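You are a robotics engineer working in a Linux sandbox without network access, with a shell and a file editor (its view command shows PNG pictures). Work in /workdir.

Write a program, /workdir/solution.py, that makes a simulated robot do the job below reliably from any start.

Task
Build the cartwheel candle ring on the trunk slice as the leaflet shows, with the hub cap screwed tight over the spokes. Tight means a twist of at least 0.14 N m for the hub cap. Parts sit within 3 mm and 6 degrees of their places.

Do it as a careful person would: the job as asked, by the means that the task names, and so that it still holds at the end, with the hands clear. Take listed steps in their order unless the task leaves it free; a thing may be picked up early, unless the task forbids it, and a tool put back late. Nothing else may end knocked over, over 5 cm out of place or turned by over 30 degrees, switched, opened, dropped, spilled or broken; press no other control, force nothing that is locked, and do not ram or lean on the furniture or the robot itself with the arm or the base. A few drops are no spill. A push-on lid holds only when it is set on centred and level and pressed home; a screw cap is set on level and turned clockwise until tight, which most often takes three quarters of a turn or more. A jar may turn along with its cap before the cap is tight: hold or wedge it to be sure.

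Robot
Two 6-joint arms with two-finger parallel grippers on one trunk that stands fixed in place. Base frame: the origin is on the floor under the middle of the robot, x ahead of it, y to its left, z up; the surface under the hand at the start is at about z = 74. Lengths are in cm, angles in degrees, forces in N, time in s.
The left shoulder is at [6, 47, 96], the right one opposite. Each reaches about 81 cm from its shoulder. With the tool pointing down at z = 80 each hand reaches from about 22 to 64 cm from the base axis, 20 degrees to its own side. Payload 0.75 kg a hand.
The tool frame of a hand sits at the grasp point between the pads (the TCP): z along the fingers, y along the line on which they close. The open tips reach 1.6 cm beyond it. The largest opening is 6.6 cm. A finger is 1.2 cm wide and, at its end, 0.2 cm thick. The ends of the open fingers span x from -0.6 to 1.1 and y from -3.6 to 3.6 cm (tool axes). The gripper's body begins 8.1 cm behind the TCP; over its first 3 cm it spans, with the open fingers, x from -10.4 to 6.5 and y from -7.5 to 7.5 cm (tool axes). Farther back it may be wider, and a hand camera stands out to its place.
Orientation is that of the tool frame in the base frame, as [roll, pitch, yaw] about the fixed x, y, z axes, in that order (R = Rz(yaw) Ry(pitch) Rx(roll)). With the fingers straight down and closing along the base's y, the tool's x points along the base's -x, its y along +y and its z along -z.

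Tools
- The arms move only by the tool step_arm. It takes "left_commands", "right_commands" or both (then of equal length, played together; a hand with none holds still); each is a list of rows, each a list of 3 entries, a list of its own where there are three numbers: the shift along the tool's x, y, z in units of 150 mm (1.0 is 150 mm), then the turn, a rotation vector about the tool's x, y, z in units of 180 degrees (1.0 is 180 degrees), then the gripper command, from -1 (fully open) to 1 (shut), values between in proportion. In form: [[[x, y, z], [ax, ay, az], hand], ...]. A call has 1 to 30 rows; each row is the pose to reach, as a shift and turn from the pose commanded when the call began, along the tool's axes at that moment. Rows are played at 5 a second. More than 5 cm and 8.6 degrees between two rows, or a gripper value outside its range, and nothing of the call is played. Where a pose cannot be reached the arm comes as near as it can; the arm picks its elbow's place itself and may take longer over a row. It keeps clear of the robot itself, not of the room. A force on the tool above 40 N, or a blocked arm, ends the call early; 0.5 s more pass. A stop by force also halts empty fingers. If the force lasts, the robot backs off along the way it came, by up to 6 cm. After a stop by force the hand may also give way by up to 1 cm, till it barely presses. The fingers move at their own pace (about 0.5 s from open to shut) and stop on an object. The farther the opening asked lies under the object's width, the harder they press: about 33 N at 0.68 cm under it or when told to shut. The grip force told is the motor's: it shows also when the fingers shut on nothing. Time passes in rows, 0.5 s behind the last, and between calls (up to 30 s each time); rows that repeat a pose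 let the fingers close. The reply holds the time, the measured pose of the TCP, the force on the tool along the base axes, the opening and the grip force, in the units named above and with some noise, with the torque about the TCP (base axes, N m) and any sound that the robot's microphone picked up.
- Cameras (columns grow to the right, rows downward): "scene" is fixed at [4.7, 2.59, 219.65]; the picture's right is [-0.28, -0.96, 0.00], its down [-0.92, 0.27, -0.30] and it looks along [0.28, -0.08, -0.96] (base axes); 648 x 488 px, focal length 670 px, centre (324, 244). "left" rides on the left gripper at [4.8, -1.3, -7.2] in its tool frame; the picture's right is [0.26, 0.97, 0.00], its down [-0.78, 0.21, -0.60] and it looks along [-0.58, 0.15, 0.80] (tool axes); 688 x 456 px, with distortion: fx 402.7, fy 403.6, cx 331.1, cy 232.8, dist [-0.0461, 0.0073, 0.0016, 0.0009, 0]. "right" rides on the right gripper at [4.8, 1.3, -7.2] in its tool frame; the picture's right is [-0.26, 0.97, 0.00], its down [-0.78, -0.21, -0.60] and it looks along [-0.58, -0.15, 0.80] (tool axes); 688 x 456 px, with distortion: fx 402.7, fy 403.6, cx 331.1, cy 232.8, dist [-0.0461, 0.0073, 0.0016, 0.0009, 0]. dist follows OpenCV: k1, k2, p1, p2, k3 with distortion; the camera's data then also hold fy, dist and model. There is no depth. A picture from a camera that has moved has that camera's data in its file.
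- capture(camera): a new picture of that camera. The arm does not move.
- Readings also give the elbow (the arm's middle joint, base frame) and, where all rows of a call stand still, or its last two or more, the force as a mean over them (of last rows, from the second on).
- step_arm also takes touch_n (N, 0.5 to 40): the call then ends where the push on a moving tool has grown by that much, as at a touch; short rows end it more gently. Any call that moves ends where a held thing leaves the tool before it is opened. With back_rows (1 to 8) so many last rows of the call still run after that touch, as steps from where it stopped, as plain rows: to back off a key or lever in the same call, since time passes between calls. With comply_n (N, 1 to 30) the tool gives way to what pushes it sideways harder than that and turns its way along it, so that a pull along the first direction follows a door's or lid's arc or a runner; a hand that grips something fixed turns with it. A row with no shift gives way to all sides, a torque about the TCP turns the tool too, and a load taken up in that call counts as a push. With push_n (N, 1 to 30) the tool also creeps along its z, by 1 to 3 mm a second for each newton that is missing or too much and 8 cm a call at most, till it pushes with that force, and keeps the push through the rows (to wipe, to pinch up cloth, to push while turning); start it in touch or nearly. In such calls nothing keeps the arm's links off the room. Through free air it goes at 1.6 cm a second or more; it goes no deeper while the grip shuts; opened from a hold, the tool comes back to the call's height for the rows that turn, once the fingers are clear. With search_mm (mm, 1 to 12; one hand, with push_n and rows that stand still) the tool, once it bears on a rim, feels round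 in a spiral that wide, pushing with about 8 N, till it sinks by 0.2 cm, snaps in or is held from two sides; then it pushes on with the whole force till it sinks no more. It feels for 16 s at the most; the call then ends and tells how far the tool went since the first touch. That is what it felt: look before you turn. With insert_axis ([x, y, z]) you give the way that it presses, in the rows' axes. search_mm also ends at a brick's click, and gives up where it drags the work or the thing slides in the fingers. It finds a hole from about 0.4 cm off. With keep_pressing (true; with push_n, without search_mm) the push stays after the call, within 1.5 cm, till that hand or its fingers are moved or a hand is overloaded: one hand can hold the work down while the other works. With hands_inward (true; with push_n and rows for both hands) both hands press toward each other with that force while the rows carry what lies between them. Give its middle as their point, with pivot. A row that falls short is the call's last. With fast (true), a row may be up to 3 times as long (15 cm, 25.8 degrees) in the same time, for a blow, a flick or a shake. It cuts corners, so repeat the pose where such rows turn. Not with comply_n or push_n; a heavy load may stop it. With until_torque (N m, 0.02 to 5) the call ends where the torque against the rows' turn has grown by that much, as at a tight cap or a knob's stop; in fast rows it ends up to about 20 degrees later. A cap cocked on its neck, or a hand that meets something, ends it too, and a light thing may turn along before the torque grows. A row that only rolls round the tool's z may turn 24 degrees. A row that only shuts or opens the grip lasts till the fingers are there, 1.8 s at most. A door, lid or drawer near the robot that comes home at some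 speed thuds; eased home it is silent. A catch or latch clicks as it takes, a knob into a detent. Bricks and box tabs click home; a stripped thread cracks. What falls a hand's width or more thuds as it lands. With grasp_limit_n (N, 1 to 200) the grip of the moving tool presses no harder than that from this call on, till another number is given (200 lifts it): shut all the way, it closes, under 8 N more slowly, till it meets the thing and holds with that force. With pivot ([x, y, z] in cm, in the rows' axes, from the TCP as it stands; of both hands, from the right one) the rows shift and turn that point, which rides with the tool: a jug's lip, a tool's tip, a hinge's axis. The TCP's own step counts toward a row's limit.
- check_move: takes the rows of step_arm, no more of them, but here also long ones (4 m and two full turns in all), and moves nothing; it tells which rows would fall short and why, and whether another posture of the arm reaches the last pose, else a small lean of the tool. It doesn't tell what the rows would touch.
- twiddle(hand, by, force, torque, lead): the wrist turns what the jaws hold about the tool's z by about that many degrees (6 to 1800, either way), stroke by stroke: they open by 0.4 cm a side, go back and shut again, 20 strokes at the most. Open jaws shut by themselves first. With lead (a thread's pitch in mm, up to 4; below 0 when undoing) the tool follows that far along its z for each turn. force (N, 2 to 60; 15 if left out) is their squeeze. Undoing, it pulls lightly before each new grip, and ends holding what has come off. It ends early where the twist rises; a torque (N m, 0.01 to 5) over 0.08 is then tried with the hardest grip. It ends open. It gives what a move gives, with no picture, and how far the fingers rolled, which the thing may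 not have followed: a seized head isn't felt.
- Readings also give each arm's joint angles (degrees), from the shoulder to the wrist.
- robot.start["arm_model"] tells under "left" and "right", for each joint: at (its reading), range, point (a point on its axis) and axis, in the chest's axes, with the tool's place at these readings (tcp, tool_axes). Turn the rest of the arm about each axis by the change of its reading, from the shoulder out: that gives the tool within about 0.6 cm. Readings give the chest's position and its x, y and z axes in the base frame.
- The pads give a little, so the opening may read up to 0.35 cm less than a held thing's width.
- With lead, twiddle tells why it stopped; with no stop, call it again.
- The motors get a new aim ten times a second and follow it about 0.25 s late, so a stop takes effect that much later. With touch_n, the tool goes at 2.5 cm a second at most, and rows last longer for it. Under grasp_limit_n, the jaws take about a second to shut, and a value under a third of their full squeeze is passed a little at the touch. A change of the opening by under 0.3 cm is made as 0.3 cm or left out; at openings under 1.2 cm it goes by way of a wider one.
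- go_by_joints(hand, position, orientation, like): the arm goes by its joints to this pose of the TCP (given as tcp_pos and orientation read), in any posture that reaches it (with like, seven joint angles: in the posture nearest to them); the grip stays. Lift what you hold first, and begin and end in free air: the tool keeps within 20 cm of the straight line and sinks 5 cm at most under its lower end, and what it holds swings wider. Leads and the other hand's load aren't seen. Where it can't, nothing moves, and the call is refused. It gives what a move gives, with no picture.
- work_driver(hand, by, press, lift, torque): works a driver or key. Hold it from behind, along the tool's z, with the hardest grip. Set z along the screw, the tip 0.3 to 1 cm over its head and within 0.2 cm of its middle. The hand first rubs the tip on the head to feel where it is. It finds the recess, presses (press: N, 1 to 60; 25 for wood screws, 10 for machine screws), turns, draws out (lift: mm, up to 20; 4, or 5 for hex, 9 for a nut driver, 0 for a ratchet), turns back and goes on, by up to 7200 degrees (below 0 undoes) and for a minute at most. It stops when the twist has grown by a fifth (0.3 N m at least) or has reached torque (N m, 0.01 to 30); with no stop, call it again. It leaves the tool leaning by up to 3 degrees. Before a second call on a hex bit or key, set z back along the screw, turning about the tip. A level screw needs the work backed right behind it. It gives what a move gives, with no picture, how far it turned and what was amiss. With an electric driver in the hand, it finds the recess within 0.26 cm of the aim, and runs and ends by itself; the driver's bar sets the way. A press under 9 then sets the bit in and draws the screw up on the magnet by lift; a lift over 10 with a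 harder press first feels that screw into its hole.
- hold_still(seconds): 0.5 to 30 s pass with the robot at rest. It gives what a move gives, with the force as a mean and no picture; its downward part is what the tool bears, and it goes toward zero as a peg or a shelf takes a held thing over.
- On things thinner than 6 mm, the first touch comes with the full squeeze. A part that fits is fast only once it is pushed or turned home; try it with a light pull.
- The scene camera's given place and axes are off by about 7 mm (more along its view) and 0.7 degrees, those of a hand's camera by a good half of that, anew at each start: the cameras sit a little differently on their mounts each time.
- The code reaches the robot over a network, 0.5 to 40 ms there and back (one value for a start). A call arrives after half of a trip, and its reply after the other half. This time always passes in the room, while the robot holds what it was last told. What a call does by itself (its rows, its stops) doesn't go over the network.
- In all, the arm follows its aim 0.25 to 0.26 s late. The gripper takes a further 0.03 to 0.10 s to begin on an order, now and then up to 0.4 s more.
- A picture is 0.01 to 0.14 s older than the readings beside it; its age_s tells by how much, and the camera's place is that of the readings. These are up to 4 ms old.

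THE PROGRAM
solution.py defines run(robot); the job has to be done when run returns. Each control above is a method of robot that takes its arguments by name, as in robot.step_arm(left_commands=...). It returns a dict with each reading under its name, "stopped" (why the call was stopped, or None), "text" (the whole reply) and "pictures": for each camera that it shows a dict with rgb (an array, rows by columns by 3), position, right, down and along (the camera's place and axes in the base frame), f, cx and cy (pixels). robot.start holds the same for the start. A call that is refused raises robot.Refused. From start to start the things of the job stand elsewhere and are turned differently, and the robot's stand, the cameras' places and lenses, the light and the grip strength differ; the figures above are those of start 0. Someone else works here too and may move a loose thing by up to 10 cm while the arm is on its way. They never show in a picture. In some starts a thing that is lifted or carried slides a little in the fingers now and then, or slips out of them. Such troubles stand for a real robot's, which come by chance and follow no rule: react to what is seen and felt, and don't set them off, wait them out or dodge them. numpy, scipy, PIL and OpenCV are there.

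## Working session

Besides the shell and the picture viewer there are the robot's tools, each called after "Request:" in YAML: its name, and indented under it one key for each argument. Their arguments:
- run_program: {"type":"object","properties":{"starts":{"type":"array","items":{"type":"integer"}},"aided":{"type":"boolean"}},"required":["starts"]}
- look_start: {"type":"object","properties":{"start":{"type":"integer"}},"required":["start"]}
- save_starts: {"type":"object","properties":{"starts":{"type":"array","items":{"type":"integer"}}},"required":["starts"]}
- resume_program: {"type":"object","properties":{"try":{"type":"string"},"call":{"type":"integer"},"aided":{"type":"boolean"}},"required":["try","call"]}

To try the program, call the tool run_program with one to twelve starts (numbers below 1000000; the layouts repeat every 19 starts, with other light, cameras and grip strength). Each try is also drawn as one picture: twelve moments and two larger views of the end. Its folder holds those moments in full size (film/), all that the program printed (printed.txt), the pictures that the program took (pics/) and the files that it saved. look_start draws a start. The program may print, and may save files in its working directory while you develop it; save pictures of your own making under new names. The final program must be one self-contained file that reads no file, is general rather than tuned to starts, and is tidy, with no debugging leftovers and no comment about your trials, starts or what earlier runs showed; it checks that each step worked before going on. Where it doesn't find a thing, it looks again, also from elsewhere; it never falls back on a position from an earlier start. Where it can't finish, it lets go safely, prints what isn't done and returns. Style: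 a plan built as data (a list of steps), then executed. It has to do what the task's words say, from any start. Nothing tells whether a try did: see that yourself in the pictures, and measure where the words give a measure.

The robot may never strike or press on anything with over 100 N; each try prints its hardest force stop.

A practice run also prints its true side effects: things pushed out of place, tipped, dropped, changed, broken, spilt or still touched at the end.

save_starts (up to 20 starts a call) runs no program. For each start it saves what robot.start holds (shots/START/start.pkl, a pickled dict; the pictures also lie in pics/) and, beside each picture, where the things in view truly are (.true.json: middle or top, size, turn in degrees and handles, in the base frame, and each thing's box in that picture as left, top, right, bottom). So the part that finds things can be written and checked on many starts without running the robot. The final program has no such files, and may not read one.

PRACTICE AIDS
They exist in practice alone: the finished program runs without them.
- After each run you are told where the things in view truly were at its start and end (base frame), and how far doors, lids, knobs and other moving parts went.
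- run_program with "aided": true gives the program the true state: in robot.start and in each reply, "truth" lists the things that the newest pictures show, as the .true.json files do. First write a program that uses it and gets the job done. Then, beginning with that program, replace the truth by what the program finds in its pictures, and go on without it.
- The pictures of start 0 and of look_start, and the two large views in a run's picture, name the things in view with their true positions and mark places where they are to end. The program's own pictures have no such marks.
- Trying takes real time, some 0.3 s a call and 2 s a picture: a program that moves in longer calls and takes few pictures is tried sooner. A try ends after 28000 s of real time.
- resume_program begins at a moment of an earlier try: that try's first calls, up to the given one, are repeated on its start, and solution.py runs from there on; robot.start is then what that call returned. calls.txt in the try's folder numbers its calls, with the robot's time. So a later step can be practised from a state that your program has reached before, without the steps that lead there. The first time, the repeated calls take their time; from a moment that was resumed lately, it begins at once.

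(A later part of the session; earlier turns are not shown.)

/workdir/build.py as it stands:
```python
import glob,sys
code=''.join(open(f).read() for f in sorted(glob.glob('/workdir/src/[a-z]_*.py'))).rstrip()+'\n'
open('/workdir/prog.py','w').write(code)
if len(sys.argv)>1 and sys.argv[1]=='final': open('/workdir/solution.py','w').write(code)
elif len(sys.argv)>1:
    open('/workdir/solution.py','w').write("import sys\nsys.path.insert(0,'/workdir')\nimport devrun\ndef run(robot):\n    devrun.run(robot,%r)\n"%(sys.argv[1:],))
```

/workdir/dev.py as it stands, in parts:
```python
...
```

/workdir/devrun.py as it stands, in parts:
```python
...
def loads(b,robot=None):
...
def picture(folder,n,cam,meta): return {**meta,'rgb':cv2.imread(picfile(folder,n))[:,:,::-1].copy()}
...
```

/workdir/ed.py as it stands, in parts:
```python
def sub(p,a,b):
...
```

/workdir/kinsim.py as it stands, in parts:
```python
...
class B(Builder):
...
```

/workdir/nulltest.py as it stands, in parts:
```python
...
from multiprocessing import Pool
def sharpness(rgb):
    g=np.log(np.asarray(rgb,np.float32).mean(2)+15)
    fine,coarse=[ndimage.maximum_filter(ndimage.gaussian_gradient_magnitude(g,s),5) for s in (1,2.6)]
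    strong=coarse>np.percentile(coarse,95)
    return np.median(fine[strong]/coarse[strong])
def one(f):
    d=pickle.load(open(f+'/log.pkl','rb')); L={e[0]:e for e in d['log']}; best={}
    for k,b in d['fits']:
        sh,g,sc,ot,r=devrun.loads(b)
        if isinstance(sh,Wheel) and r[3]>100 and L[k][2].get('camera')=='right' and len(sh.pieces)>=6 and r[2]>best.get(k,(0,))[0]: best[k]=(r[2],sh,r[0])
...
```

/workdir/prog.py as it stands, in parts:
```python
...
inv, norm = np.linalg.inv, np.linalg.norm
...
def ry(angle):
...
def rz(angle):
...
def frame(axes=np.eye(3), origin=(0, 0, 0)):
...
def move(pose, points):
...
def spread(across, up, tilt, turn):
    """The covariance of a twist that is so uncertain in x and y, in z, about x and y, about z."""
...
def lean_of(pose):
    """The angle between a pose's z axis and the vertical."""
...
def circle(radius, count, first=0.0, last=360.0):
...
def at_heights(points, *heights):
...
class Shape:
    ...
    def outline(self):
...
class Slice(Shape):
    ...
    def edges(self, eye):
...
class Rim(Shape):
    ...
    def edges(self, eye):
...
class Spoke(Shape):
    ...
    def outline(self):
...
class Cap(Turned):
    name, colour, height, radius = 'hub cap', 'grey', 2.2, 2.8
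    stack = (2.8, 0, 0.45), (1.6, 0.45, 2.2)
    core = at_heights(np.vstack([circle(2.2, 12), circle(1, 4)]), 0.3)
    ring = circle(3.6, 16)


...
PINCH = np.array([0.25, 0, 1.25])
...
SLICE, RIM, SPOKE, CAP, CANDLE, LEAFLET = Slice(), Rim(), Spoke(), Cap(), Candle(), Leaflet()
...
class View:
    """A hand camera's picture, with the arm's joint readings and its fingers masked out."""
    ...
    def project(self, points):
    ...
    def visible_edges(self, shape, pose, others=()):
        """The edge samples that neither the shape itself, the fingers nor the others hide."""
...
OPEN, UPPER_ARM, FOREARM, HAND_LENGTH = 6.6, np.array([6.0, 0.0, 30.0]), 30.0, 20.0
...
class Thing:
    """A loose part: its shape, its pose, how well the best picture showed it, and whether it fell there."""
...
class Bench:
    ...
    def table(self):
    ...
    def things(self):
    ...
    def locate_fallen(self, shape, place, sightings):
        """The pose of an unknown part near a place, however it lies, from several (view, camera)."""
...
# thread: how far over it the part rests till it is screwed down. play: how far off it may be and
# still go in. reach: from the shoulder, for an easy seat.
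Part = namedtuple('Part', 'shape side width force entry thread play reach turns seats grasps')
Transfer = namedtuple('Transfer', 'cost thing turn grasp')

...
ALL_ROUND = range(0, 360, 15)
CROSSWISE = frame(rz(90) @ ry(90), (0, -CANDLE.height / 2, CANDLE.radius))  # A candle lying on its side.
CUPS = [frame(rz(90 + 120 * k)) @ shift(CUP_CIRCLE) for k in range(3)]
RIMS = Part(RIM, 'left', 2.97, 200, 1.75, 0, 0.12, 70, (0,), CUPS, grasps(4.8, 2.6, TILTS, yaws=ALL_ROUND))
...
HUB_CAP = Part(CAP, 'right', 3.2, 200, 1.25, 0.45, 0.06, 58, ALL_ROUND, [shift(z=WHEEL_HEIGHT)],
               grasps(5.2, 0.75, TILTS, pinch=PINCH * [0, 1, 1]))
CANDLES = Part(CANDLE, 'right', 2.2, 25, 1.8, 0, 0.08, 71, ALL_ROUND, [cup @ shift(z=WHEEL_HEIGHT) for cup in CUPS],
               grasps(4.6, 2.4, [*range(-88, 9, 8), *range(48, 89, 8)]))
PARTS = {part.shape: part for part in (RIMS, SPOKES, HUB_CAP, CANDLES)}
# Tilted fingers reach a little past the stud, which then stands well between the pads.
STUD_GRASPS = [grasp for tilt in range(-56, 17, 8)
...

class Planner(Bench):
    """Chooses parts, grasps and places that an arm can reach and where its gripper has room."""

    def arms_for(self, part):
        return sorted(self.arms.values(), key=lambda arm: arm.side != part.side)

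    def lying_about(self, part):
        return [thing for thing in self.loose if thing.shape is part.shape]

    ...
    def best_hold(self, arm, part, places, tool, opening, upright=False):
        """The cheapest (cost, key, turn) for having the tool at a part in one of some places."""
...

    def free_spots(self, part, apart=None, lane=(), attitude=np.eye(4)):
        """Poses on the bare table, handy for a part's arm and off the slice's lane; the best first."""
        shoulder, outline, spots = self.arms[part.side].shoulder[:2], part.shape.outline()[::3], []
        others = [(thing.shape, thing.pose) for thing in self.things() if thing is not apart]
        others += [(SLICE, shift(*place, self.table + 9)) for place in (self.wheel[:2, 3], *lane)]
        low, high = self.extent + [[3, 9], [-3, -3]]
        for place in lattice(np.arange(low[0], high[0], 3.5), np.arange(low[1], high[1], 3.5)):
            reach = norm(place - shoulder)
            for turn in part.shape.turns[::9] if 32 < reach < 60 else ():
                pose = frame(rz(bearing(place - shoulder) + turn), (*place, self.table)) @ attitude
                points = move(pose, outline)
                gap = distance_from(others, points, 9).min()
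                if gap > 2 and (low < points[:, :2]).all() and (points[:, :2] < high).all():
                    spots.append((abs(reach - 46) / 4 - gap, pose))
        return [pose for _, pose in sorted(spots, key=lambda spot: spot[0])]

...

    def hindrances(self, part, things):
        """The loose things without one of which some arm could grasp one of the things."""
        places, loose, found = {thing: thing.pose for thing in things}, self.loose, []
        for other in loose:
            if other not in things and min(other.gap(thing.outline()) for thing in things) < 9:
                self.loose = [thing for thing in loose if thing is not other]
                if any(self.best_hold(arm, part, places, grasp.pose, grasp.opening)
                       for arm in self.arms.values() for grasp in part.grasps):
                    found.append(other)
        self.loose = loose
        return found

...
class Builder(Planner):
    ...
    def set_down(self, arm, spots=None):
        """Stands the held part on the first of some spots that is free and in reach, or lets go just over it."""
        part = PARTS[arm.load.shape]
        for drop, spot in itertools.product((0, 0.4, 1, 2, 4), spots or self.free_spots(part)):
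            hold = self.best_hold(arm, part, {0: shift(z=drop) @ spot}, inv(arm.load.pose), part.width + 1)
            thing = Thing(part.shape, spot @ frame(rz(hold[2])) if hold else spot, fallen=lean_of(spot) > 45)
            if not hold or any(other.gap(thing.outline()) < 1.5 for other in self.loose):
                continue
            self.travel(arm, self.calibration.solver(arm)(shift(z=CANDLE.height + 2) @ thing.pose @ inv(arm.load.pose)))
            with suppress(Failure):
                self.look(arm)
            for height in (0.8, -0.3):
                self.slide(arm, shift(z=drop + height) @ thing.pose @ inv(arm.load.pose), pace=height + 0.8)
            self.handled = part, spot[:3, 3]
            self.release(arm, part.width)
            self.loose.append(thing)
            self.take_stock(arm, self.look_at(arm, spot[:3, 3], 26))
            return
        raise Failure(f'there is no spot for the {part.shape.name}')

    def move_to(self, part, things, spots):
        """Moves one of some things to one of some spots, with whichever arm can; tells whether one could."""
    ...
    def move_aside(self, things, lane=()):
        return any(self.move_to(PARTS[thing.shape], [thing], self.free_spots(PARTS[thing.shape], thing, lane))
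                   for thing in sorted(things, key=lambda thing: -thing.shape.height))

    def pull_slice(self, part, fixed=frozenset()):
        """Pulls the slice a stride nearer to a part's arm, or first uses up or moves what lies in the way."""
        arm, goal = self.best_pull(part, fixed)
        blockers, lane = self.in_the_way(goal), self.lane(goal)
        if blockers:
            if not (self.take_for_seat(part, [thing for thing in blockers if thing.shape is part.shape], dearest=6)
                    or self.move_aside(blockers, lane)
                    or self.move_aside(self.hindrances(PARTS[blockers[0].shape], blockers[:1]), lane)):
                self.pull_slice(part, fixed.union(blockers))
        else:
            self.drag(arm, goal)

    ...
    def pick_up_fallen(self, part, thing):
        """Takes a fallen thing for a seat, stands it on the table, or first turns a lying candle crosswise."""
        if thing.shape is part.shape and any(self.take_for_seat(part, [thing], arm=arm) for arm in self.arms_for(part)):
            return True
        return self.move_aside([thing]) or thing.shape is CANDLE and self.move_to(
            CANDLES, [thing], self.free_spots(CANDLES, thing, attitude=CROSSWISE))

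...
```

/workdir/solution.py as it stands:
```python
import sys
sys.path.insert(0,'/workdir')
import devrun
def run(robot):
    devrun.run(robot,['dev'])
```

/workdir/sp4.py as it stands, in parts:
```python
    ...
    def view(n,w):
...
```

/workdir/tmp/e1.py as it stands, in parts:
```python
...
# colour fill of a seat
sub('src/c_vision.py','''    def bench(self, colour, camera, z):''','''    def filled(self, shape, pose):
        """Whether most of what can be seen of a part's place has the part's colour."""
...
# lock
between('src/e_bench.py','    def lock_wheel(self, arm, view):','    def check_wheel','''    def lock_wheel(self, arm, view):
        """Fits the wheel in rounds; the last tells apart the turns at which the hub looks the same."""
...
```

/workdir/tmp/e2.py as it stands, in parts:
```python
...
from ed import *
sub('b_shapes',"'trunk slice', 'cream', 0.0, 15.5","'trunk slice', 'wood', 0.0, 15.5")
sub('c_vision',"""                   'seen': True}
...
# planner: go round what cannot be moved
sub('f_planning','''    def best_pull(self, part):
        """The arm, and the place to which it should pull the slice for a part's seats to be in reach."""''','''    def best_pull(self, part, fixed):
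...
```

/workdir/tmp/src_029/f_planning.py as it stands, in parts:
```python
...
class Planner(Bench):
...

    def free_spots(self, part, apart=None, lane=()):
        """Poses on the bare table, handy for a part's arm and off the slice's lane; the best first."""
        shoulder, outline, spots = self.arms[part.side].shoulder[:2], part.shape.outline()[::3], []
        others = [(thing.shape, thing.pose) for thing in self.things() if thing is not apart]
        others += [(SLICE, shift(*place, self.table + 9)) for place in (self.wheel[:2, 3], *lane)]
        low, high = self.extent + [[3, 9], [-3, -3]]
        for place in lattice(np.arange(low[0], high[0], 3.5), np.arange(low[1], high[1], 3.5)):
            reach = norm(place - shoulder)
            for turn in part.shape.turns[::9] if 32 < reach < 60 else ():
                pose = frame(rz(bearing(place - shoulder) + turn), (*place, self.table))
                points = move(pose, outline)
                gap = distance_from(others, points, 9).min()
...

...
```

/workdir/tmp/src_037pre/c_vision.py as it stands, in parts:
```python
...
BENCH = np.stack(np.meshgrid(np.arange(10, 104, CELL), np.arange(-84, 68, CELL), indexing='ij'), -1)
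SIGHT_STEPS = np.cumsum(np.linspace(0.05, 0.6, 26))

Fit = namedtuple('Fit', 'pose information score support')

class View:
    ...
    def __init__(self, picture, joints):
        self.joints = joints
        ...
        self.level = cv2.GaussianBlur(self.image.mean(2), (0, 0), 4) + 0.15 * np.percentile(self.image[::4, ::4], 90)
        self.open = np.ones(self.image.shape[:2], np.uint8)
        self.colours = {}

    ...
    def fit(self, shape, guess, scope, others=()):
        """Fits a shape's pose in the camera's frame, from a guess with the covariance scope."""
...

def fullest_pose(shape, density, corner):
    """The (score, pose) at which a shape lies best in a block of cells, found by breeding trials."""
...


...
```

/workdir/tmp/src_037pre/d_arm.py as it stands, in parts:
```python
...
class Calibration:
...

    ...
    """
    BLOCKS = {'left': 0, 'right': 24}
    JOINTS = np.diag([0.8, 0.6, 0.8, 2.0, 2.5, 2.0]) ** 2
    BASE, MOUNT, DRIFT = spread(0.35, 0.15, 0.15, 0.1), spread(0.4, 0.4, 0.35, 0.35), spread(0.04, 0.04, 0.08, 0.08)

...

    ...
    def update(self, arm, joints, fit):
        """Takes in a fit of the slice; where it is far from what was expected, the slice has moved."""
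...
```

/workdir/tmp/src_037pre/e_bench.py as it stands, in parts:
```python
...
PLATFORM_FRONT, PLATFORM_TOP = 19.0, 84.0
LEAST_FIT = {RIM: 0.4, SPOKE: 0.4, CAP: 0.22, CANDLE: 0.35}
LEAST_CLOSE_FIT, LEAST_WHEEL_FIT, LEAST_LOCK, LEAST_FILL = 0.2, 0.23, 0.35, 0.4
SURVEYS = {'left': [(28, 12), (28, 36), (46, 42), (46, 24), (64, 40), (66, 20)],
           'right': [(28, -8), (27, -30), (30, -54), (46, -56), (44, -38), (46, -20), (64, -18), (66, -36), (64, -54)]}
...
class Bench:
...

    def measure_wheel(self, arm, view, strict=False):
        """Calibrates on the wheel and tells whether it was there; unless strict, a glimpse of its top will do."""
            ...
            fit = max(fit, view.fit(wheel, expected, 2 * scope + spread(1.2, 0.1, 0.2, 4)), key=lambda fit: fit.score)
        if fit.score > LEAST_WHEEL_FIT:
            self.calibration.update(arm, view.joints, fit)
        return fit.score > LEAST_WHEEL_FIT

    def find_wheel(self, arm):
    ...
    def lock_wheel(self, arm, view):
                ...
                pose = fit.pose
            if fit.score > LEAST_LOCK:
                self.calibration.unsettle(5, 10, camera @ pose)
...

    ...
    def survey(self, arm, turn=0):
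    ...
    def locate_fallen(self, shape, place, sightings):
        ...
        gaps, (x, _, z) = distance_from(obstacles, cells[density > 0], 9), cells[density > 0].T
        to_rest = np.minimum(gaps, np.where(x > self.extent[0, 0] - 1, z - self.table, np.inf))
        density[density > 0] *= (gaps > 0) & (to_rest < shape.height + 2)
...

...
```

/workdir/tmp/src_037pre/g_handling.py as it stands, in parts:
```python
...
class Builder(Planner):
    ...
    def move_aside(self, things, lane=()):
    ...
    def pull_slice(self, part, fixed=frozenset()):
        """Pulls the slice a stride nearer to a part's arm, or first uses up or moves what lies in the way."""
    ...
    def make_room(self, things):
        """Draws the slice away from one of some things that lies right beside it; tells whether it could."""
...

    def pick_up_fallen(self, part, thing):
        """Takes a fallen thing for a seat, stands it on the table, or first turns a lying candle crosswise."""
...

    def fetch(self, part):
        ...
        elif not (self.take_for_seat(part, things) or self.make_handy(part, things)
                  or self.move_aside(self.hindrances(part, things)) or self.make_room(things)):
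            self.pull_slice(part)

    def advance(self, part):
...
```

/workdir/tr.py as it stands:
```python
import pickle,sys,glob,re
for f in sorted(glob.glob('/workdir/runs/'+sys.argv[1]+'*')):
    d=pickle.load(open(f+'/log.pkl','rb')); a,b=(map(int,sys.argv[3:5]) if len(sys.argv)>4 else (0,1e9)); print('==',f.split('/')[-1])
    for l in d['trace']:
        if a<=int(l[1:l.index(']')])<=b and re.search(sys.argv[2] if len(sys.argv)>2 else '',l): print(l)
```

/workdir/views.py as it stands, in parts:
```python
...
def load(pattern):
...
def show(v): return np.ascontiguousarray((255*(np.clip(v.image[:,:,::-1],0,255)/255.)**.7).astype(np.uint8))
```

```bash
cd /workdir && cat ed.py && python3 - <<'E'
from ed import *
sub('src/c_vision.py',"""        self.open = np.ones(self.image.shape[:2], np.uint8)
""","""        self.level *= min(sharpness(picture['rgb']) / CRISP, 1) ** 2
        self.open = np.ones(self.image.shape[:2], np.uint8)
""")
sub('src/c_vision.py',"""SIGHT_STEPS = np.cumsum(np.linspace(0.05, 0.6, 26))
""","""SIGHT_STEPS = np.cumsum(np.linspace(0.05, 0.6, 26))
CRISP = 2.3  # In a picture that is less sharp, weaker slopes count as edges.
""")
sub('src/c_vision.py',"""def fullest_pose(""",'''def sharpness(rgb):
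    """How much steeper a picture's strong edges are at a fine scale than at a coarse one."""
    light = np.log(np.asarray(rgb, np.float32).mean(2) + 15)
    fine, coarse = [cv2.dilate(ndimage.gaussian_gradient_magnitude(light, scale), np.ones((5, 5))) + 1e-6
                    for scale in (1, 2.6)]
    return np.median((fine / coarse)[coarse >= np.percentile(coarse, 95)])


def fullest_pose(''')
sub('src/d_arm.py',"JOINTS = np.diag([0.8, 0.6, 0.8, 2.0, 2.5, 2.0]) ** 2","JOINTS = np.diag([0.8, 0.6, 0.8, 3.0, 3.0, 2.5]) ** 2")
sub('src/e_bench.py',"""LEAST_FIT = {RIM: 0.4, SPOKE: 0.4, CAP: 0.22, CANDLE: 0.35}
LEAST_CLOSE_FIT, LEAST_WHEEL_FIT, LEAST_LOCK, LEAST_FILL = 0.2, 0.23, 0.35, 0.4
""","""LEAST_FIT = {RIM: 0.4, SPOKE: 0.3, CAP: 0.2, CANDLE: 0.3}
LEAST_CLOSE_FIT, LEAST_FILL = 0.2, 0.4
LEAST_WHEEL_FIT, LEAST_LOCK = (0.23, 0.18), (0.35, 0.22)  # For the bare slice, and with the rim and spokes on it.
""")
sub('src/e_bench.py',"""    def measure_wheel(self, arm, view, strict=False):""",'''    def good_enough(self, fit, least):
        """Whether a fit of the wheel will do; the parts on it add many faint edges."""
        return fit.score > np.interp(len(self.seated), [1, 7], least)

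    def measure_wheel(self, arm, view, strict=False):''')
sub('src/e_bench.py',"""        if fit.score > LEAST_WHEEL_FIT:
            self.calibration.update(arm, view.joints, fit)
        return fit.score > LEAST_WHEEL_FIT
""","""        if not self.good_enough(fit, LEAST_WHEEL_FIT):
            return False
        self.calibration.update(arm, view.joints, fit)
        return True
""")
sub('src/e_bench.py',"if fit.score > LEAST_LOCK:","if self.good_enough(fit, LEAST_LOCK):")
sub('src/e_bench.py',"np.where(x > self.extent[0, 0] - 1, z - self.table, np.inf)","np.where(x > self.extent[0, 0] + 1.5, z - self.table, np.inf)")
sub('src/g_handling.py',"""                  or self.move_aside(self.hindrances(part, things)) or self.make_room(things)):
            self.pull_slice(part)
""","""                  or self.finds_another(part, things) or self.move_aside(self.hindrances(part, things))
                  or self.make_room(things)):
            self.pull_slice(part)
""")
sub('src/g_handling.py',"""    def pick_up_fallen(self, part, thing):""",'''    def finds_another(self, part, things):
        """Where only fallen parts of a kind are known, looks over the table and tells whether more are there."""
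        if all(thing.fallen for thing in things):
            self.survey(self.arms[part.side], 40)
        return self.lying_about(part) != things

    def pick_up_fallen(self, part, thing):''')
E
python3 build.py && OMP_NUM_THREADS=1 timeout 500 python3 hunttest.py 041_start2020 036_start1903 029 2>&1 | cut -c1-260
```

```text
def sub(p,a,b):
    p='/workdir/src/'+p+'.py' if '.' not in p else p
    s=open(p).read(); assert s.count(a)==1,(p,s.count(a),a[:60]); open(p,'w').write(s.replace(a,b))
def between(p,a,b,new):
    p='/workdir/src/'+p+'.py' if '.' not in p else p
    s=open(p).read(); assert s.count(a)==1,(p,s.count(a),a[:60]); i=s.index(a); j=s.index(b,i+1) if b else len(s); open(p,'w').write(s[:i]+new+s[j:])
029_start60 567 hub cap [46. -9. 77.]  fill 0.87 (array([ 47.5, -13.7,  80. ]), 0) | fit 0.40 [ 47.5 -13.7  79.6] 0  fill 0.29 (array([ 49.5, -15.8,  77.6]), 2) -> True
029_start62 618 candle [49. -9. 77.]  fill 0.93 (array([ 53.9, -17.8,  75.3]), 90) | fit 0.47 [ 53.6 -18.   75.2] 89 | fit 0.36 [ 58.1 -13.2  75.3] 91  fill 0.00 None -> True
029_start65 465 hub cap [37. -1. 77.]  fill 0.80 (array([35.9, -0.7, 80.6]), 24) | fit 0.40 [35.8 -0.8 80.4] 23  fill 0.39 (array([37.2,  9.2, 81.7]), 46) -> True
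029_start66 359 spoke [ 40. -11.  77.]  fill 0.79 (array([27.6, -7.5, 80.2]), 16) | fit 0.15 [27.4 -7.4 80.3] 20  fill 0.68 (array([25.2, -2.3, 76.2]), 30) | fit 0.16 [25.3 -2.7 75.9] 36  fill 0.55 (array([ 26.5, -10.2,  77.7]), 22) | fit 0.08 [ 26.5 -10.2  77
029_start68 310 spoke [35. -9. 77.]  fill 0.85 (array([36.2, -7.3, 79.7]), 5) | fit 0.38 [36.1 -7.4 79.7] 0  fill 0.68 (array([27.7, -6.2, 81. ]), 15) | fit 0.21 [27.3 -6.5 80.8] 16  fill 0.50 (array([29.5, -9.9, 77.8]), 5) | fit 0.15 [ 29.4 -10.   77.8] 6 -> 
029_start68 330 spoke [22. -3. 77.]  fill 0.60 (array([35.6, -7.2, 80.2]), 2) | fit 0.23 [36.1 -7.3 79.8] 4  fill 0.53 (array([29.5, -9.6, 77.8]), 24) | fit 0.13 [29.5 -9.6 77.8] 24  fill 0.20 (array([27.2, -9.3, 80.2]), 1) -> True
029_start68 548 hub cap [ 51. -41.  77.]  fill 0.93 (array([ 48.4, -43.5,  75.7]), 49) | fit 0.17 [ 48.2 -43.5  76.2] 45  fill 0.18 (array([ 49.3, -40.9,  74.9]), 34) -> False
029_start68 572 hub cap [42. -4. 77.]  fill 0.35 (array([53.4, -3.4, 81.5]), 40) -> False
029_start69 435 hub cap [40. -3. 77.]  fill 0.86 (array([40. , -3.7, 80.8]), 25) | fit 0.48 [39.9 -3.7 80.8] 25  fill 0.31 (array([50. , -3.9, 81.9]), 40) -> True
029_start69 573 candle [ 55. -15.  77.]  fill 0.93 (array([ 61.4, -18.1,  74.7]), 83) | fit 0.30 [ 61.4 -17.8  75. ] 89 | fit 0.47 [ 57.8 -23.9  75. ] 89  fill 0.00 None -> True
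029_start72 629 candle [42.  4. 77.]  fill 0.94 (array([50.8, -3.9, 78.3]), 65) | fit 0.38 [50.8 -3.9 78.3] 69 | fit 0.32 [44.7 -3.  80.9] 112  fill 0.00 None -> True
029_start74 777 candle [ 48. -32.  77.]  fill 0.95 (array([ 45.2, -41.7,  75.2]), 95) | fit 0.56 [ 44.8 -41.5  75. ] 89 | fit 0.35 [ 50.9 -44.9  74.7] 83  fill 0.00 None -> True
029_start78 202 spoke [42. -6. 77.]  fill 0.49 (array([ 52.1, -14.2,  74.2]), 1) | fit 0.51 [ 52.5 -14.5  74. ] 6  fill 0.44 (array([44.8,  6. , 77.5]), 31) | fit 0.11 [44.8  6.  77.5] 31  fill 0.25 (array([22.3,  4.3, 79.6]), 14) -> True
029_start78 477 candle [ 36. -11.  77.]  fill 0.94 (array([41.7, -7.9, 80.5]), 69) | fit 0.33 [41.7 -8.  80.6] 71 | fit 0.36 [ 36.8 -11.9  82.8] 109  fill 0.00 None -> True
041_start2020 166 spoke [ 34. -18.  77.]  fill 0.22 (array([28. , -2.7, 79.4]), 33) -> False
041_start2020 172 spoke [39.  7. 77.]  fill 0.46 (array([48. ,  9.5, 77.6]), 32) | fit 0.15 [48.5  9.7 78.3] 31  fill 0.21 (array([27.3, -1.1, 79. ]), 38) -> False
041_start2020 317 spoke [ 27. -22.  77.]  fill 0.93 (array([ 36. , -24.7,  73.7]), 20) | fit 0.41 [ 35.9 -24.7  73.9] 12  fill 0.46 (array([ 35.3, -25.4,  76.3]), 23) | fit 0.30 [ 35.9 -24.8  74.7] 34  fill 0.36 (array([25. , -9.2, 78.7]), 34) -> True
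041_start2020 323 spoke [36.  0. 77.]  fill 0.67 (array([20.1,  0.9, 77.6]), 48) | fit 0.14 [20.1  0.8 77.7] 48  fill 0.48 (array([44.6,  4.1, 77.6]), 34) | fit 0.17 [45.3  4.4 78.3] 35  fill 0.26 (array([21.2,  4.8, 78.4]), 32) -> False
```

```bash
cd /workdir && sed -i 's/\[:4\]/[:6]/' hunttest.py && OMP_NUM_THREADS=1 timeout 500 python3 hunttest.py 029_start66 041_start2020 036 041_start2018 041_start2019 041_start2022 041_start2027 2>&1 | sed 's/array//g; s/  */ /g' | cut -c1-330; ls runs | grep start66
```

```text
029_start66 359 spoke [ 40. -11. 77.] fill 0.79 (([27.6, -7.5, 80.2]), 16) | fit 0.15 [27.4 -7.4 80.3] 20 fill 0.68 (([25.2, -2.3, 76.2]), 30) | fit 0.16 [25.3 -2.7 75.9] 36 fill 0.55 (([ 26.5, -10.2, 77.7]), 22) | fit 0.08 [ 26.5 -10.2 77.7] 22 -> False
041_start2018 429 spoke [ 44. -10. 77.] fill 0.86 (([ 43.7, -13.9, 79.7]), 3) | fit 0.50 [ 43.8 -13.9 79.5] 0 fill 0.51 (([49.4, -1.8, 77.4]), 30) | fit 0.18 [49.3 -1.9 77.2] 30 fill 0.37 (([39.2, -9.3, 77.4]), 20) -> True
041_start2020 166 spoke [ 34. -18. 77.] fill 0.22 (([28. , -2.7, 79.4]), 33) -> False
041_start2020 172 spoke [39. 7. 77.] fill 0.46 (([48. , 9.5, 77.6]), 32) | fit 0.15 [48.5 9.7 78.3] 31 fill 0.21 (([27.3, -1.1, 79. ]), 38) -> False
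041_start2020 317 spoke [ 27. -22. 77.] fill 0.93 (([ 36. , -24.7, 73.7]), 20) | fit 0.41 [ 35.9 -24.7 73.9] 12 fill 0.46 (([ 35.3, -25.4, 76.3]), 23) | fit 0.30 [ 35.9 -24.8 74.7] 34 fill 0.36 (([25. , -9.2, 78.7]), 34) -> True
041_start2020 323 spoke [36. 0. 77.] fill 0.67 (([20.1, 0.9, 77.6]), 48) | fit 0.14 [20.1 0.8 77.7] 48 fill 0.48 (([44.6, 4.1, 77.6]), 34) | fit 0.17 [45.3 4.4 78.3] 35 fill 0.26 (([21.2, 4.8, 78.4]), 32) -> False
041_start2020 337 spoke [ 36. -25. 77.] fill 0.56 (([24.7, -9.1, 78.8]), 23) | fit 0.16 [24.5 -9.3 78.2] 25 fill 0.26 (([20.3, -8.6, 76.4]), 53) -> False
029_start66
034_start66
```

```bash
cd /workdir && python3 tr.py 029_start66 'HUNT|INJECT|FAIL|pick' 340 400 | cut -c1-140; python3 tr.py 034_start66 'HUNT|INJECT|FAIL|pick|seated|pull' | cut -c1-140 | head -20; python3 ov.py 029_start66 355 357 359
```

```text
== 029_start66
[348] INJECT spoke 0.55 [ 46.23 -14.79  88.23]
[349] FAIL the right arm was stopped: injected drop
[353] HUNT spoke [ 40.25 -10.96  86.06]
[359] HUNT fallen None
[359] HUNT missing True
[359] pick spoke right [ 47. -32.] tilt 0 cost 1.9 open 3.0 
[383] pick spoke right [ 54. -47.] tilt -8 cost 2.4 open 3.0 
== 034_start66
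[542] pull: hauled [1.76 3.99 0.  ] of [0.88 3.91] along pads 0.0 tilt 8 w 0.73 g 20
[547] pull right [43.32 -0.06] -> [41.32 -1.06] blockers 0
[552] pull: hauled [-1.97 -1.26  0.04] of [-1.97 -0.98] along pads 0.1 tilt 16 w 0.76 g 20
[557] pull right [41.43 -1.29] -> [41.43 -3.29] blockers 1
[557] pick spoke right [ 52. -17.] tilt 0 cost 1.8 open 3.0 
[594]  seated True (0.04 0.04 0.20|-0.3 -0.9 0.2) score 0.65/47
```

View /workdir/tmp/a.png

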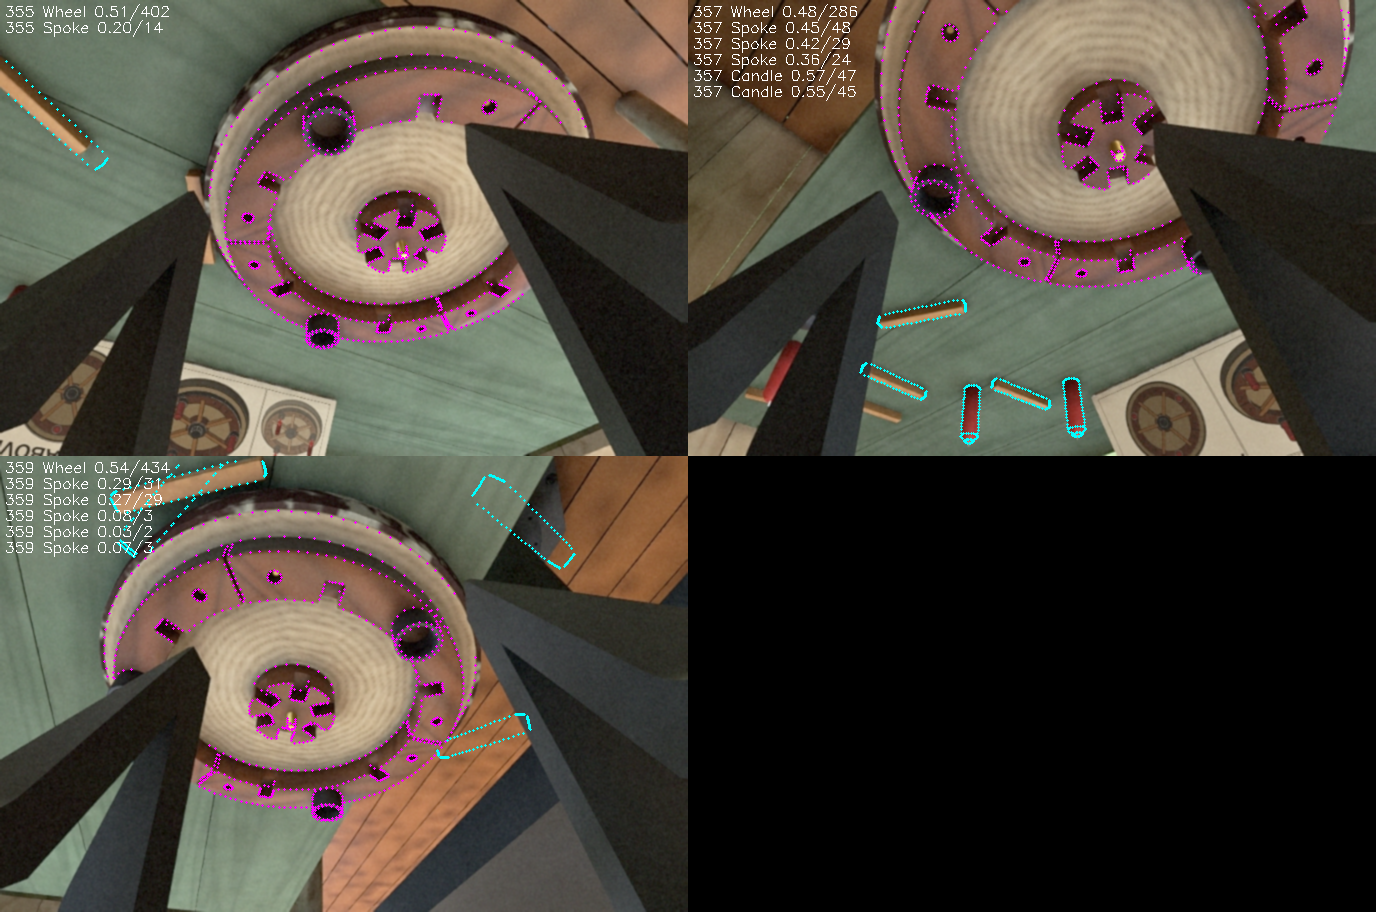

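```bash
cd /workdir && python3 tr.py 029_start68 'HUNT|INJECT|FAIL|pick|recover|checkpoint' 525 580 | cut -c1-140; python3 - <<'E'
from views import *
f='runs/029_start68'; d=pickle.load(open(f+'/log.pkl','rb')); L={e[0]:e for e in d['log']}
b,name,place,ss=d['hunts'][548]; ims=[]
for k,c,m in ss:
    v=View(devrun.picture(f,k,'right',L[k][3]['pictures']['right']),None); p=v.project(move(inv(c),np.array([48.4,-43.5,75.7]))).astype(int)
    im=np.pad(show(v),((80,80),(80,80),(0,0)))[p[1]:p[1]+160,p[0]:p[0]+160]; ims.append(cv2.resize(im,None,fx=3,fy=3,interpolation=cv2.INTER_CUBIC))
cv2.imwrite('tmp/a.png',np.hstack(ims)); print([k for k in d['checks'] if 520<k<580])
E
```

```text
== 029_start68
[527] checkpoint hub cap 9 t 826
[527] pick hub cap right [ 40. -56.] tilt 0 cost 2.2 open 5.2 
[537] INJECT hub cap 0.3 [ 49.25 -46.64  87.16]
[538] FAIL the right arm was stopped: injected drop
[538] recover
[542] HUNT hub cap [ 50.53 -40.84  86.56]
[548] HUNT fallen None
[548] HUNT missing True
[548] checkpoint hub cap 9 t 861
[566] HUNT hub cap [42.3  -4.3  77.41]
[572] HUNT fallen None
[572] HUNT missing True
[527, 538.5, 548]
```

View /workdir/tmp/a.png

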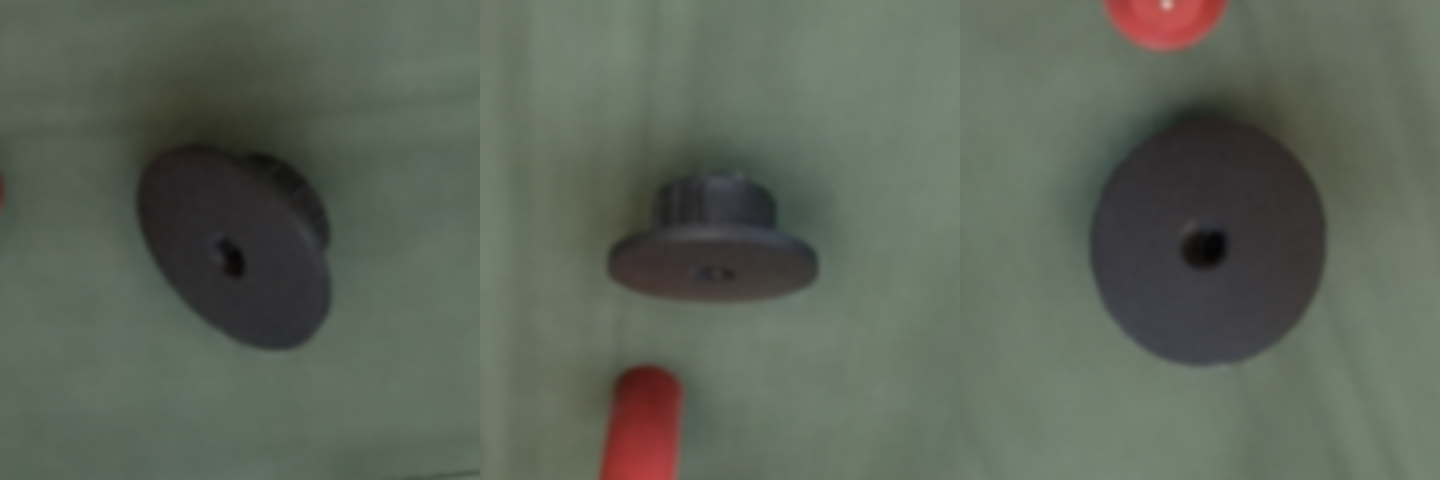

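```bash
cd /workdir && python3 - <<'E'
from ed import *
sub('b_shapes',"""    stack = (2.8, 0, 0.45), (1.6, 0.45, 2.2)
    core = at_heights(np.vstack([circle(2.2, 12), circle(1, 4)]), 0.3)
    ring = circle(3.6, 16)
""",'''    stack, rests = ((2.8, 0, 0.45), (1.6, 0.45, 2.2)), (0, 124)
    core = at_heights(np.vstack([circle(2.2, 12), circle(1, 4)]), 0.3)
    ring = circle(3.6, 16)

    def lookalikes(self, pose):
        """The knob may be on either side of a slanting flange."""
        return [way for way in (pose, pose @ frame(ry(180), (0, 0, 0.6))) if lean_of(way) < 150]
''')
sub('f_planning',"""# still go in. reach: from the shoulder, for an easy seat.
Part = namedtuple('Part', 'shape side width force entry thread play reach turns seats grasps')
""","""# still go in. reach: from the shoulder, for an easy seat. rest: how it is let go on the table.
Part = namedtuple('Part', 'shape side width force entry thread play reach turns seats grasps rest',
                  defaults=[np.eye(4)])
""")
sub('f_planning',"""CROSSWISE = frame(rz(90) @ ry(90), (0, -CANDLE.height / 2, CANDLE.radius))  # A candle lying on its side.
""","")
sub('f_planning',"""# Tilted fingers reach""","""# A lying candle may have to be laid crosswise before it can be stood up.
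CROSSWISE_CANDLE = CANDLES._replace(rest=frame(rz(90) @ ry(90), (0, -CANDLE.height / 2, CANDLE.radius)))
# A cap on its side is taken across its flange and let go at a slant from which it falls upright.
TIPPED_CAP = HUB_CAP._replace(
    width=5.6, rest=frame(ry(52), (0, 0, 2.7)),
    grasps=grasps(OPEN, -0.2, [*range(-120, -71, 8), *range(72, 121, 8)], pinch=PINCH * [1, 1, 0.4]))
# Tilted fingers reach""")
sub('f_planning',"""class Planner(Bench):""",'''def part_of(thing):
    return TIPPED_CAP if thing.shape is CAP and lean_of(thing.pose) > 80 else PARTS[thing.shape]


class Planner(Bench):''')
sub('f_planning',"def free_spots(self, part, apart=None, lane=(), attitude=np.eye(4)):","def free_spots(self, part, apart=None, lane=()):")
sub('f_planning',"(*place, self.table)) @ attitude","(*place, self.table)) @ part.rest")
sub('g_handling',"""        part = PARTS[arm.load.shape]
        for drop""","""        part, _ = self.handled
        for drop""")
sub('g_handling',"""self.move_to(PARTS[thing.shape], [thing], self.free_spots(PARTS[thing.shape], thing, lane))""","""self.move_to(part_of(thing), [thing], self.free_spots(part_of(thing), thing, lane))""")
sub('g_handling',"self.hindrances(PARTS[blockers[0].shape], blockers[:1])","self.hindrances(part_of(blockers[0]), blockers[:1])")
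sub('g_handling',"""            CANDLES, [thing], self.free_spots(CANDLES, thing, attitude=CROSSWISE))""","""            CROSSWISE_CANDLE, [thing], self.free_spots(CROSSWISE_CANDLE, thing))""")
sub('g_handling',"self.finds_another(part, things) or self.move_aside(self.hindrances(part, things))\n                  or self.make_room(things)):",
 "self.finds_another(part, things) or self.move_aside(self.hindrances(things))\n                  or self.make_room(things)):")
sub('g_handling',"self.hindrances(part_of(blockers[0]), blockers[:1])","self.hindrances(blockers[:1])")
sub('f_planning','''    def hindrances(self, part, things):
        """The loose things without one of which some arm could grasp one of the things."""
        places, loose, found = {thing: thing.pose for thing in things}, self.loose, []
''','''    def hindrances(self, things):
        """The loose things without one of which some arm could grasp one of some things of a kind."""
        part, places, loose, found = part_of(things[0]), {thing: thing.pose for thing in things}, self.loose, []
''')
E
grep -n "handled" src/*.py; cat kinsim.py | head -50; python3 build.py && OMP_NUM_THREADS=1 timeout 500 python3 hunttest.py 029_start68 029_start60 029_start65 029_start69 2>&1 | grep cap | sed 's/array//g; s/  */ /g' | cut -c1-330
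```

```text
src/g_handling.py:14:        self.handled = None  # The kind of part last handled, and where to look for it if it goes astray.
src/g_handling.py:19:        arm.opening, self.handled = grasp.opening, (part, thing.pose[:3, 3])
src/g_handling.py:74:        part, _ = self.handled
src/g_handling.py:85:            self.handled = part, spot[:3, 3]
src/g_handling.py:360:        self.handled = part, (self.wheel @ seat)[:3, 3]
src/g_handling.py:371:            self.handled, arm.load = (PARTS[arm.load.shape], self.hand(arm)[:3, 3]), None
src/g_handling.py:385:        if self.handled:
src/g_handling.py:386:            part, place = self.handled
"""Planner-only simulation on the 19 layouts: perfect vision and motion."""
from views import *
import time, layouts
class B(Builder):
    def __init__(s,n,jitter=0):
        class R: start=start(n)
        Builder.__init__(s,R); s.ev=[]; T=truths(n); rng=np.random.default_rng(jitter*100+n)
        W=[t for sh,t in T if sh is SLICE][0]; s.calibration.state[48:]=*W[:3,3],bearing(W[:,0]); s.w0=W
        for sh,t in T:
            if sh is LEAFLET: s.leaflet=Thing(sh,t)
            elif sh is not SLICE: s.note(Thing(sh,t,1))
        s.T=T
        x0=min(t.outline()[:,0].min() for t in s.loose)-2.5; y0=min(W[1,3]-66,min(t.outline()[:,1].min() for t in s.loose)-4)
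        s.extent=np.array([[x0,y0],[x0+69,y0+135]]); s.leaflet=s.leaflet or Thing(LEAFLET,shift(max(x0+55.5,W[0,3]+27),W[1,3],74))
        for a in s.arms.values(): a.joints=a.inverse(s.parking(a))
        s.active=s.arms['left']
    def drive(s,arm,route,**k):
        for q in route:
            if arm.slack(q)<-1: s.ev.append('!slack%.0f'%arm.slack(q))
        arm.joints=arm.aim=route[-1]
    def take_stock(s,*a): pass
    def measure_thing(s,*a): pass
    def look(s,*a): pass
    def measure_wheel(s,*a,**k): return True
    def is_seated(s,*a): return True
    def push_on(s,arm,step,pace): s.drive(arm,[s.calibration.solver(arm)(shift(*step)@s.hand(arm))])
    def holds(s,*a): return True
    def survey(s,*a,**k): raise SystemExit('survey')
    def pick(s,arm,part,t):
        g=t.grasp; s.ev.append('%s%+.0f%s'%('RSKC'[list(PARTS).index(part.shape)],np.degrees(np.arctan2(-g.held[2,0],-g.held[2,2])),'~' if not np.allclose(g.pose,g.held) else '')); Builder.pick(s,arm,part,t)
    def set_down(s,*a): s.ev[-1]='('+s.ev[-1]+')'; Builder.set_down(s,*a)
    def haul(s,arm,way):
        st=s.hand(arm); d=unit(way); c=abs(d@[-st[1,1],st[0,1]]); k=min(norm(way),2.6/max(c,.35)); s.drive(arm,[s.calibration.solver(arm)(shift(*k*d)@st)]); s.calibration.unsettle(0,0,shift(*k*d)@s.wheel); s.note_='c%.1f t%.0f r%.1f'%(c,180-lean_of(st),d@unit(arm.shoulder[:2]-st[:2,3]))
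    def pull_slice(s,part,*a):
        w=s.wheel; Builder.pull_slice(s,part,*a); d=(s.wheel-w)[:2,3]
        if norm(d)>.1: s.ev.append('PULL%s[%.0f,%.0f %s]'%(s.active.side[0],*d,s.note_))
def grip(a,o,**k): a.opening=o; a.width=o or 1.5
Arm.grip=grip; Arm.snap=lambda a,*k:None
if __name__=='__main__':
    ims=[]
    for n in map(int,sys.argv[1:] or range(19)):
        t=time.time(); b=B(n); assert len(b.loose)==13
        try:
            for st in PLAN[2:-1]:
                if st.arguments: b.fit(*st.arguments)
        except Failure as e: b.ev.append('FAIL %s'%e); ims.append(layouts.draw(b.obstacles(),str(n)))
        print(n,' '.join(b.ev),'%.0fs'%(time.time()-t),flush=True)
    if ims: cv2.imwrite('tmp/a.png',tile(ims,4))
029_start60 567 hub cap [46. -9. 77.] fill 0.87 (([ 47.5, -13.8, 80. ]), 1) | fit 0.40 [ 47.5 -13.7 79.6] 0 fill 0.29 (([ 49.6, -15.8, 77.6]), 2) -> True
029_start65 465 hub cap [37. -1. 77.] fill 0.80 (([35.8, -0.7, 80.5]), 28) | fit 0.41 [35.8 -0.8 80.4] 23 fill 0.38 (([38.1, 10.2, 81.7]), 143) -> True
029_start68 548 hub cap [ 51. -41. 77.] fill 0.93 (([ 48.5, -44. , 76. ]), 129) | fit 0.47 [ 48.2 -43.9 76.6] 144 | fit 0.16 [ 48.2 -43.5 76.1] 48 fill 0.16 (([ 43. , -21.4, 80.4]), 24) -> True
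029_start68 572 hub cap [42. -4. 77.] fill 0.35 (([53.7, -3.3, 81.9]), 139) -> False
029_start68 592 hub cap [28. -8. 77.] fill 0.24 (([ 37. , -14.1, 81.9]), 138) -> False
029_start68 598 hub cap [ 27. -30. 77.] fill 0.17 (([ 45.4, -18.9, 80.5]), 130) -> False
029_start69 435 hub cap [40. -3. 77.] fill 0.86 (([40. , -3.7, 80.9]), 26) | fit 0.43 [39.9 -3.7 80.8] 24 fill 0.31 (([50.7, -4.3, 82.4]), 140) -> True
```

```bash
cd /workdir && cat > tipview.py <<'E'
from views import *
f='runs/029_start68'; d=pickle.load(open(f+'/log.pkl','rb')); L={e[0]:e for e in d['log']}
b,name,place,ss=d['hunts'][548]; b=devrun.loads(b); S=[]
for k,c,m in ss:
    v=View(devrun.picture(f,k,'right',L[k][3]['pictures']['right']),None); v.open=cv2.imdecode(m,0); S.append((v,c))
pose=b.locate_fallen(CAP,place,S); print(pose.round(2),b.table,move(pose,CAP.outline())[:,2].min()); ims=[]
for v,c in S:
    p=v.project(move(inv(c),pose[:3,3])).astype(int)
    im=np.pad(show(v),((80,80),(80,80),(0,0)))[p[1]:p[1]+160,p[0]:p[0]+160]; im=cv2.resize(im,None,fx=3,fy=3,interpolation=cv2.INTER_CUBIC)
    for q in v.project(move(inv(c)@pose,v.visible_edges(CAP,inv(c)@pose)[:,:3])): cv2.circle(im,tuple(map(int,((q-p+80)*3+1).round())),2,(0,255,255),-1)
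    fit=v.fit(CAP,inv(c)@pose,spread(.4,.4,6,6)); print(fit.score,lean_of(c@fit.pose),(c@fit.pose)[:3,3])
    ims.append(im)
cv2.imwrite('tmp/a.png',np.hstack(ims))
E
python3 tipview.py; ls runs/029_start68 | head; grep -o "hub cap middle[^;]*" -r runs/029_start68/*.txt | head
```

```text
[[  0.05  -1.    -0.07  48.25]
 [ -0.8   -0.08   0.59 -43.91]
 [ -0.59   0.03  -0.8   76.63]
 [  0.     0.     0.     1.  ]] 73.90776563565547 73.93235041392533
0.5180260033074989 143.58516123906475 [ 48.3  -43.88  76.54]
0.480222661929511 143.57400481275658 [ 48.22 -44.02  76.47]
0.6873936260468032 145.63725163523304 [ 48.24 -43.88  76.6 ]
calls.txt
film
film.png
log.pkl
pics
printed.txt
solution.py
```

View /workdir/tmp/a.png

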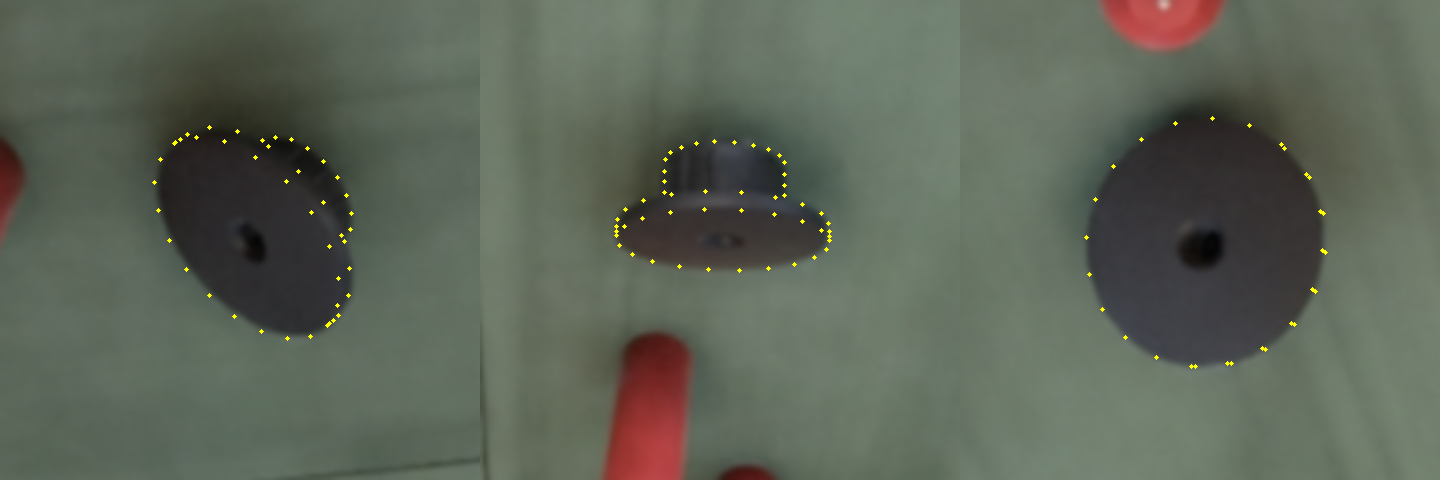

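```bash
cd /workdir && python3 - <<'E'
from ed import *
sub('b_shapes',"(0, 124)","(0, 135)")
sub('b_shapes',"if lean_of(way) < 150]","if lean_of(way) < 160]")
E
python3 build.py; cat > tiptest.py <<'E'
from kinsim import *
import itertools
def trial(part,lean):
    out=''
    for x,y in ((30,-30),(40,-25),(48,-44),(58,-30),(60,-50),(42,-58)):
        for az in range(0,360,60):
            b=B(2); b.loose=[t for t in b.loose if t.shape is CANDLE and t.pose[0,3]<30]; b.active=b.arms['right']
            t=Thing(CAP,frame(rz(az)@ry(lean),(x,y,76.6)),np.inf,True); b.loose.append(t)
            try: out+='+' if b.move_to(part,[t],b.free_spots(part,t)[:40]) else '.'
            except Failure as e: out+='F'
        out+=' '
    return out
for rl,z,hi in ((52,2.7,121),(55,3.5,137)):
    part=TIPPED_CAP._replace(rest=frame(ry(rl),(0,0,z)),grasps=grasps(OPEN,-0.2,[s*k for k in range(80,hi,8) for s in (1,-1)],pinch=PINCH*[1,1,.4]))
    t=time.time(); print(rl,z,hi,trial(part,144),'%.0fs'%(time.time()-t),flush=True)
E
OMP_NUM_THREADS=1 timeout 570 python3 tiptest.py
```

```text
52 2.7 121 ...... ...... ...... ...... ...... ......  33s
55 3.5 137 ...... ...... ...... ...... ...... ......  45s
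```

```bash
cd /workdir && sed -n '/def downward/,/^$/p' src/a_geometry.py; cat > tip2.py <<'E'
from kinsim import *
b=B(2); b.loose=[]; arm=b.arms['right']; part=TIPPED_CAP
spots=b.free_spots(part); print(len(spots)); places=dict(enumerate(spots[:8])); print([p[:3,3].round(0) for p in places.values()])
for g in part.grasps:
    if g.opening<6.5: continue
    T=np.degrees(np.arctan2(-g.held[2,0],-g.held[2,2]))
    pk=[bool(b.best_hold(arm,part,{0:frame(rz(az)@ry(144),(48,-44,76.6))},g.pose,6.6)) for az in range(0,360,60)]
    print('%.0f'%T,b.best_hold(arm,part,places,g.held,6.6),pk)
E
python3 tip2.py
```

```text
def downward(yaw, tilt=0.0):
    """Tool axes with the camera looking along yaw; a negative tilt points the fingers that way."""
    return rz(yaw) @ np.diag([-1.0, 1.0, -1.0]) @ ry(tilt)

91
[array([ 52., -44.,  77.]), array([ 52., -47.,  77.]), array([ 45., -23.,  77.]), array([ 48., -30.,  77.]), array([ 52., -40.,  77.]), array([ 52., -37.,  77.]), array([ 48., -26.,  77.]), array([ 48., -33.,  77.])]
72 (np.float64(2.1427689731992796), 2, 345) [False, False, False, False, False, False]
-72 (np.float64(2.773886575528262), 2, 135) [False, False, False, False, False, False]
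80 (np.float64(2.83591813106037), 2, 45) [False, False, False, False, False, False]
-80 (np.float64(3.128413806965331), 2, 150) [False, False, False, False, False, False]
88 (np.float64(5.8952063203990495), 6, 45) [False, False, False, False, False, False]
-88 None [False, True, True, False, False, False]
96 None [True, True, True, False, False, False]
-96 None [False, True, True, False, False, False]
104 None [True, True, True, False, False, False]
-104 None [False, True, True, True, False, True]
112 None [True, True, True, True, False, True]
-112 None [False, True, True, True, False, True]
120 None [True, True, True, True, False, True]
-120 None [False, True, True, True, True, True]
```

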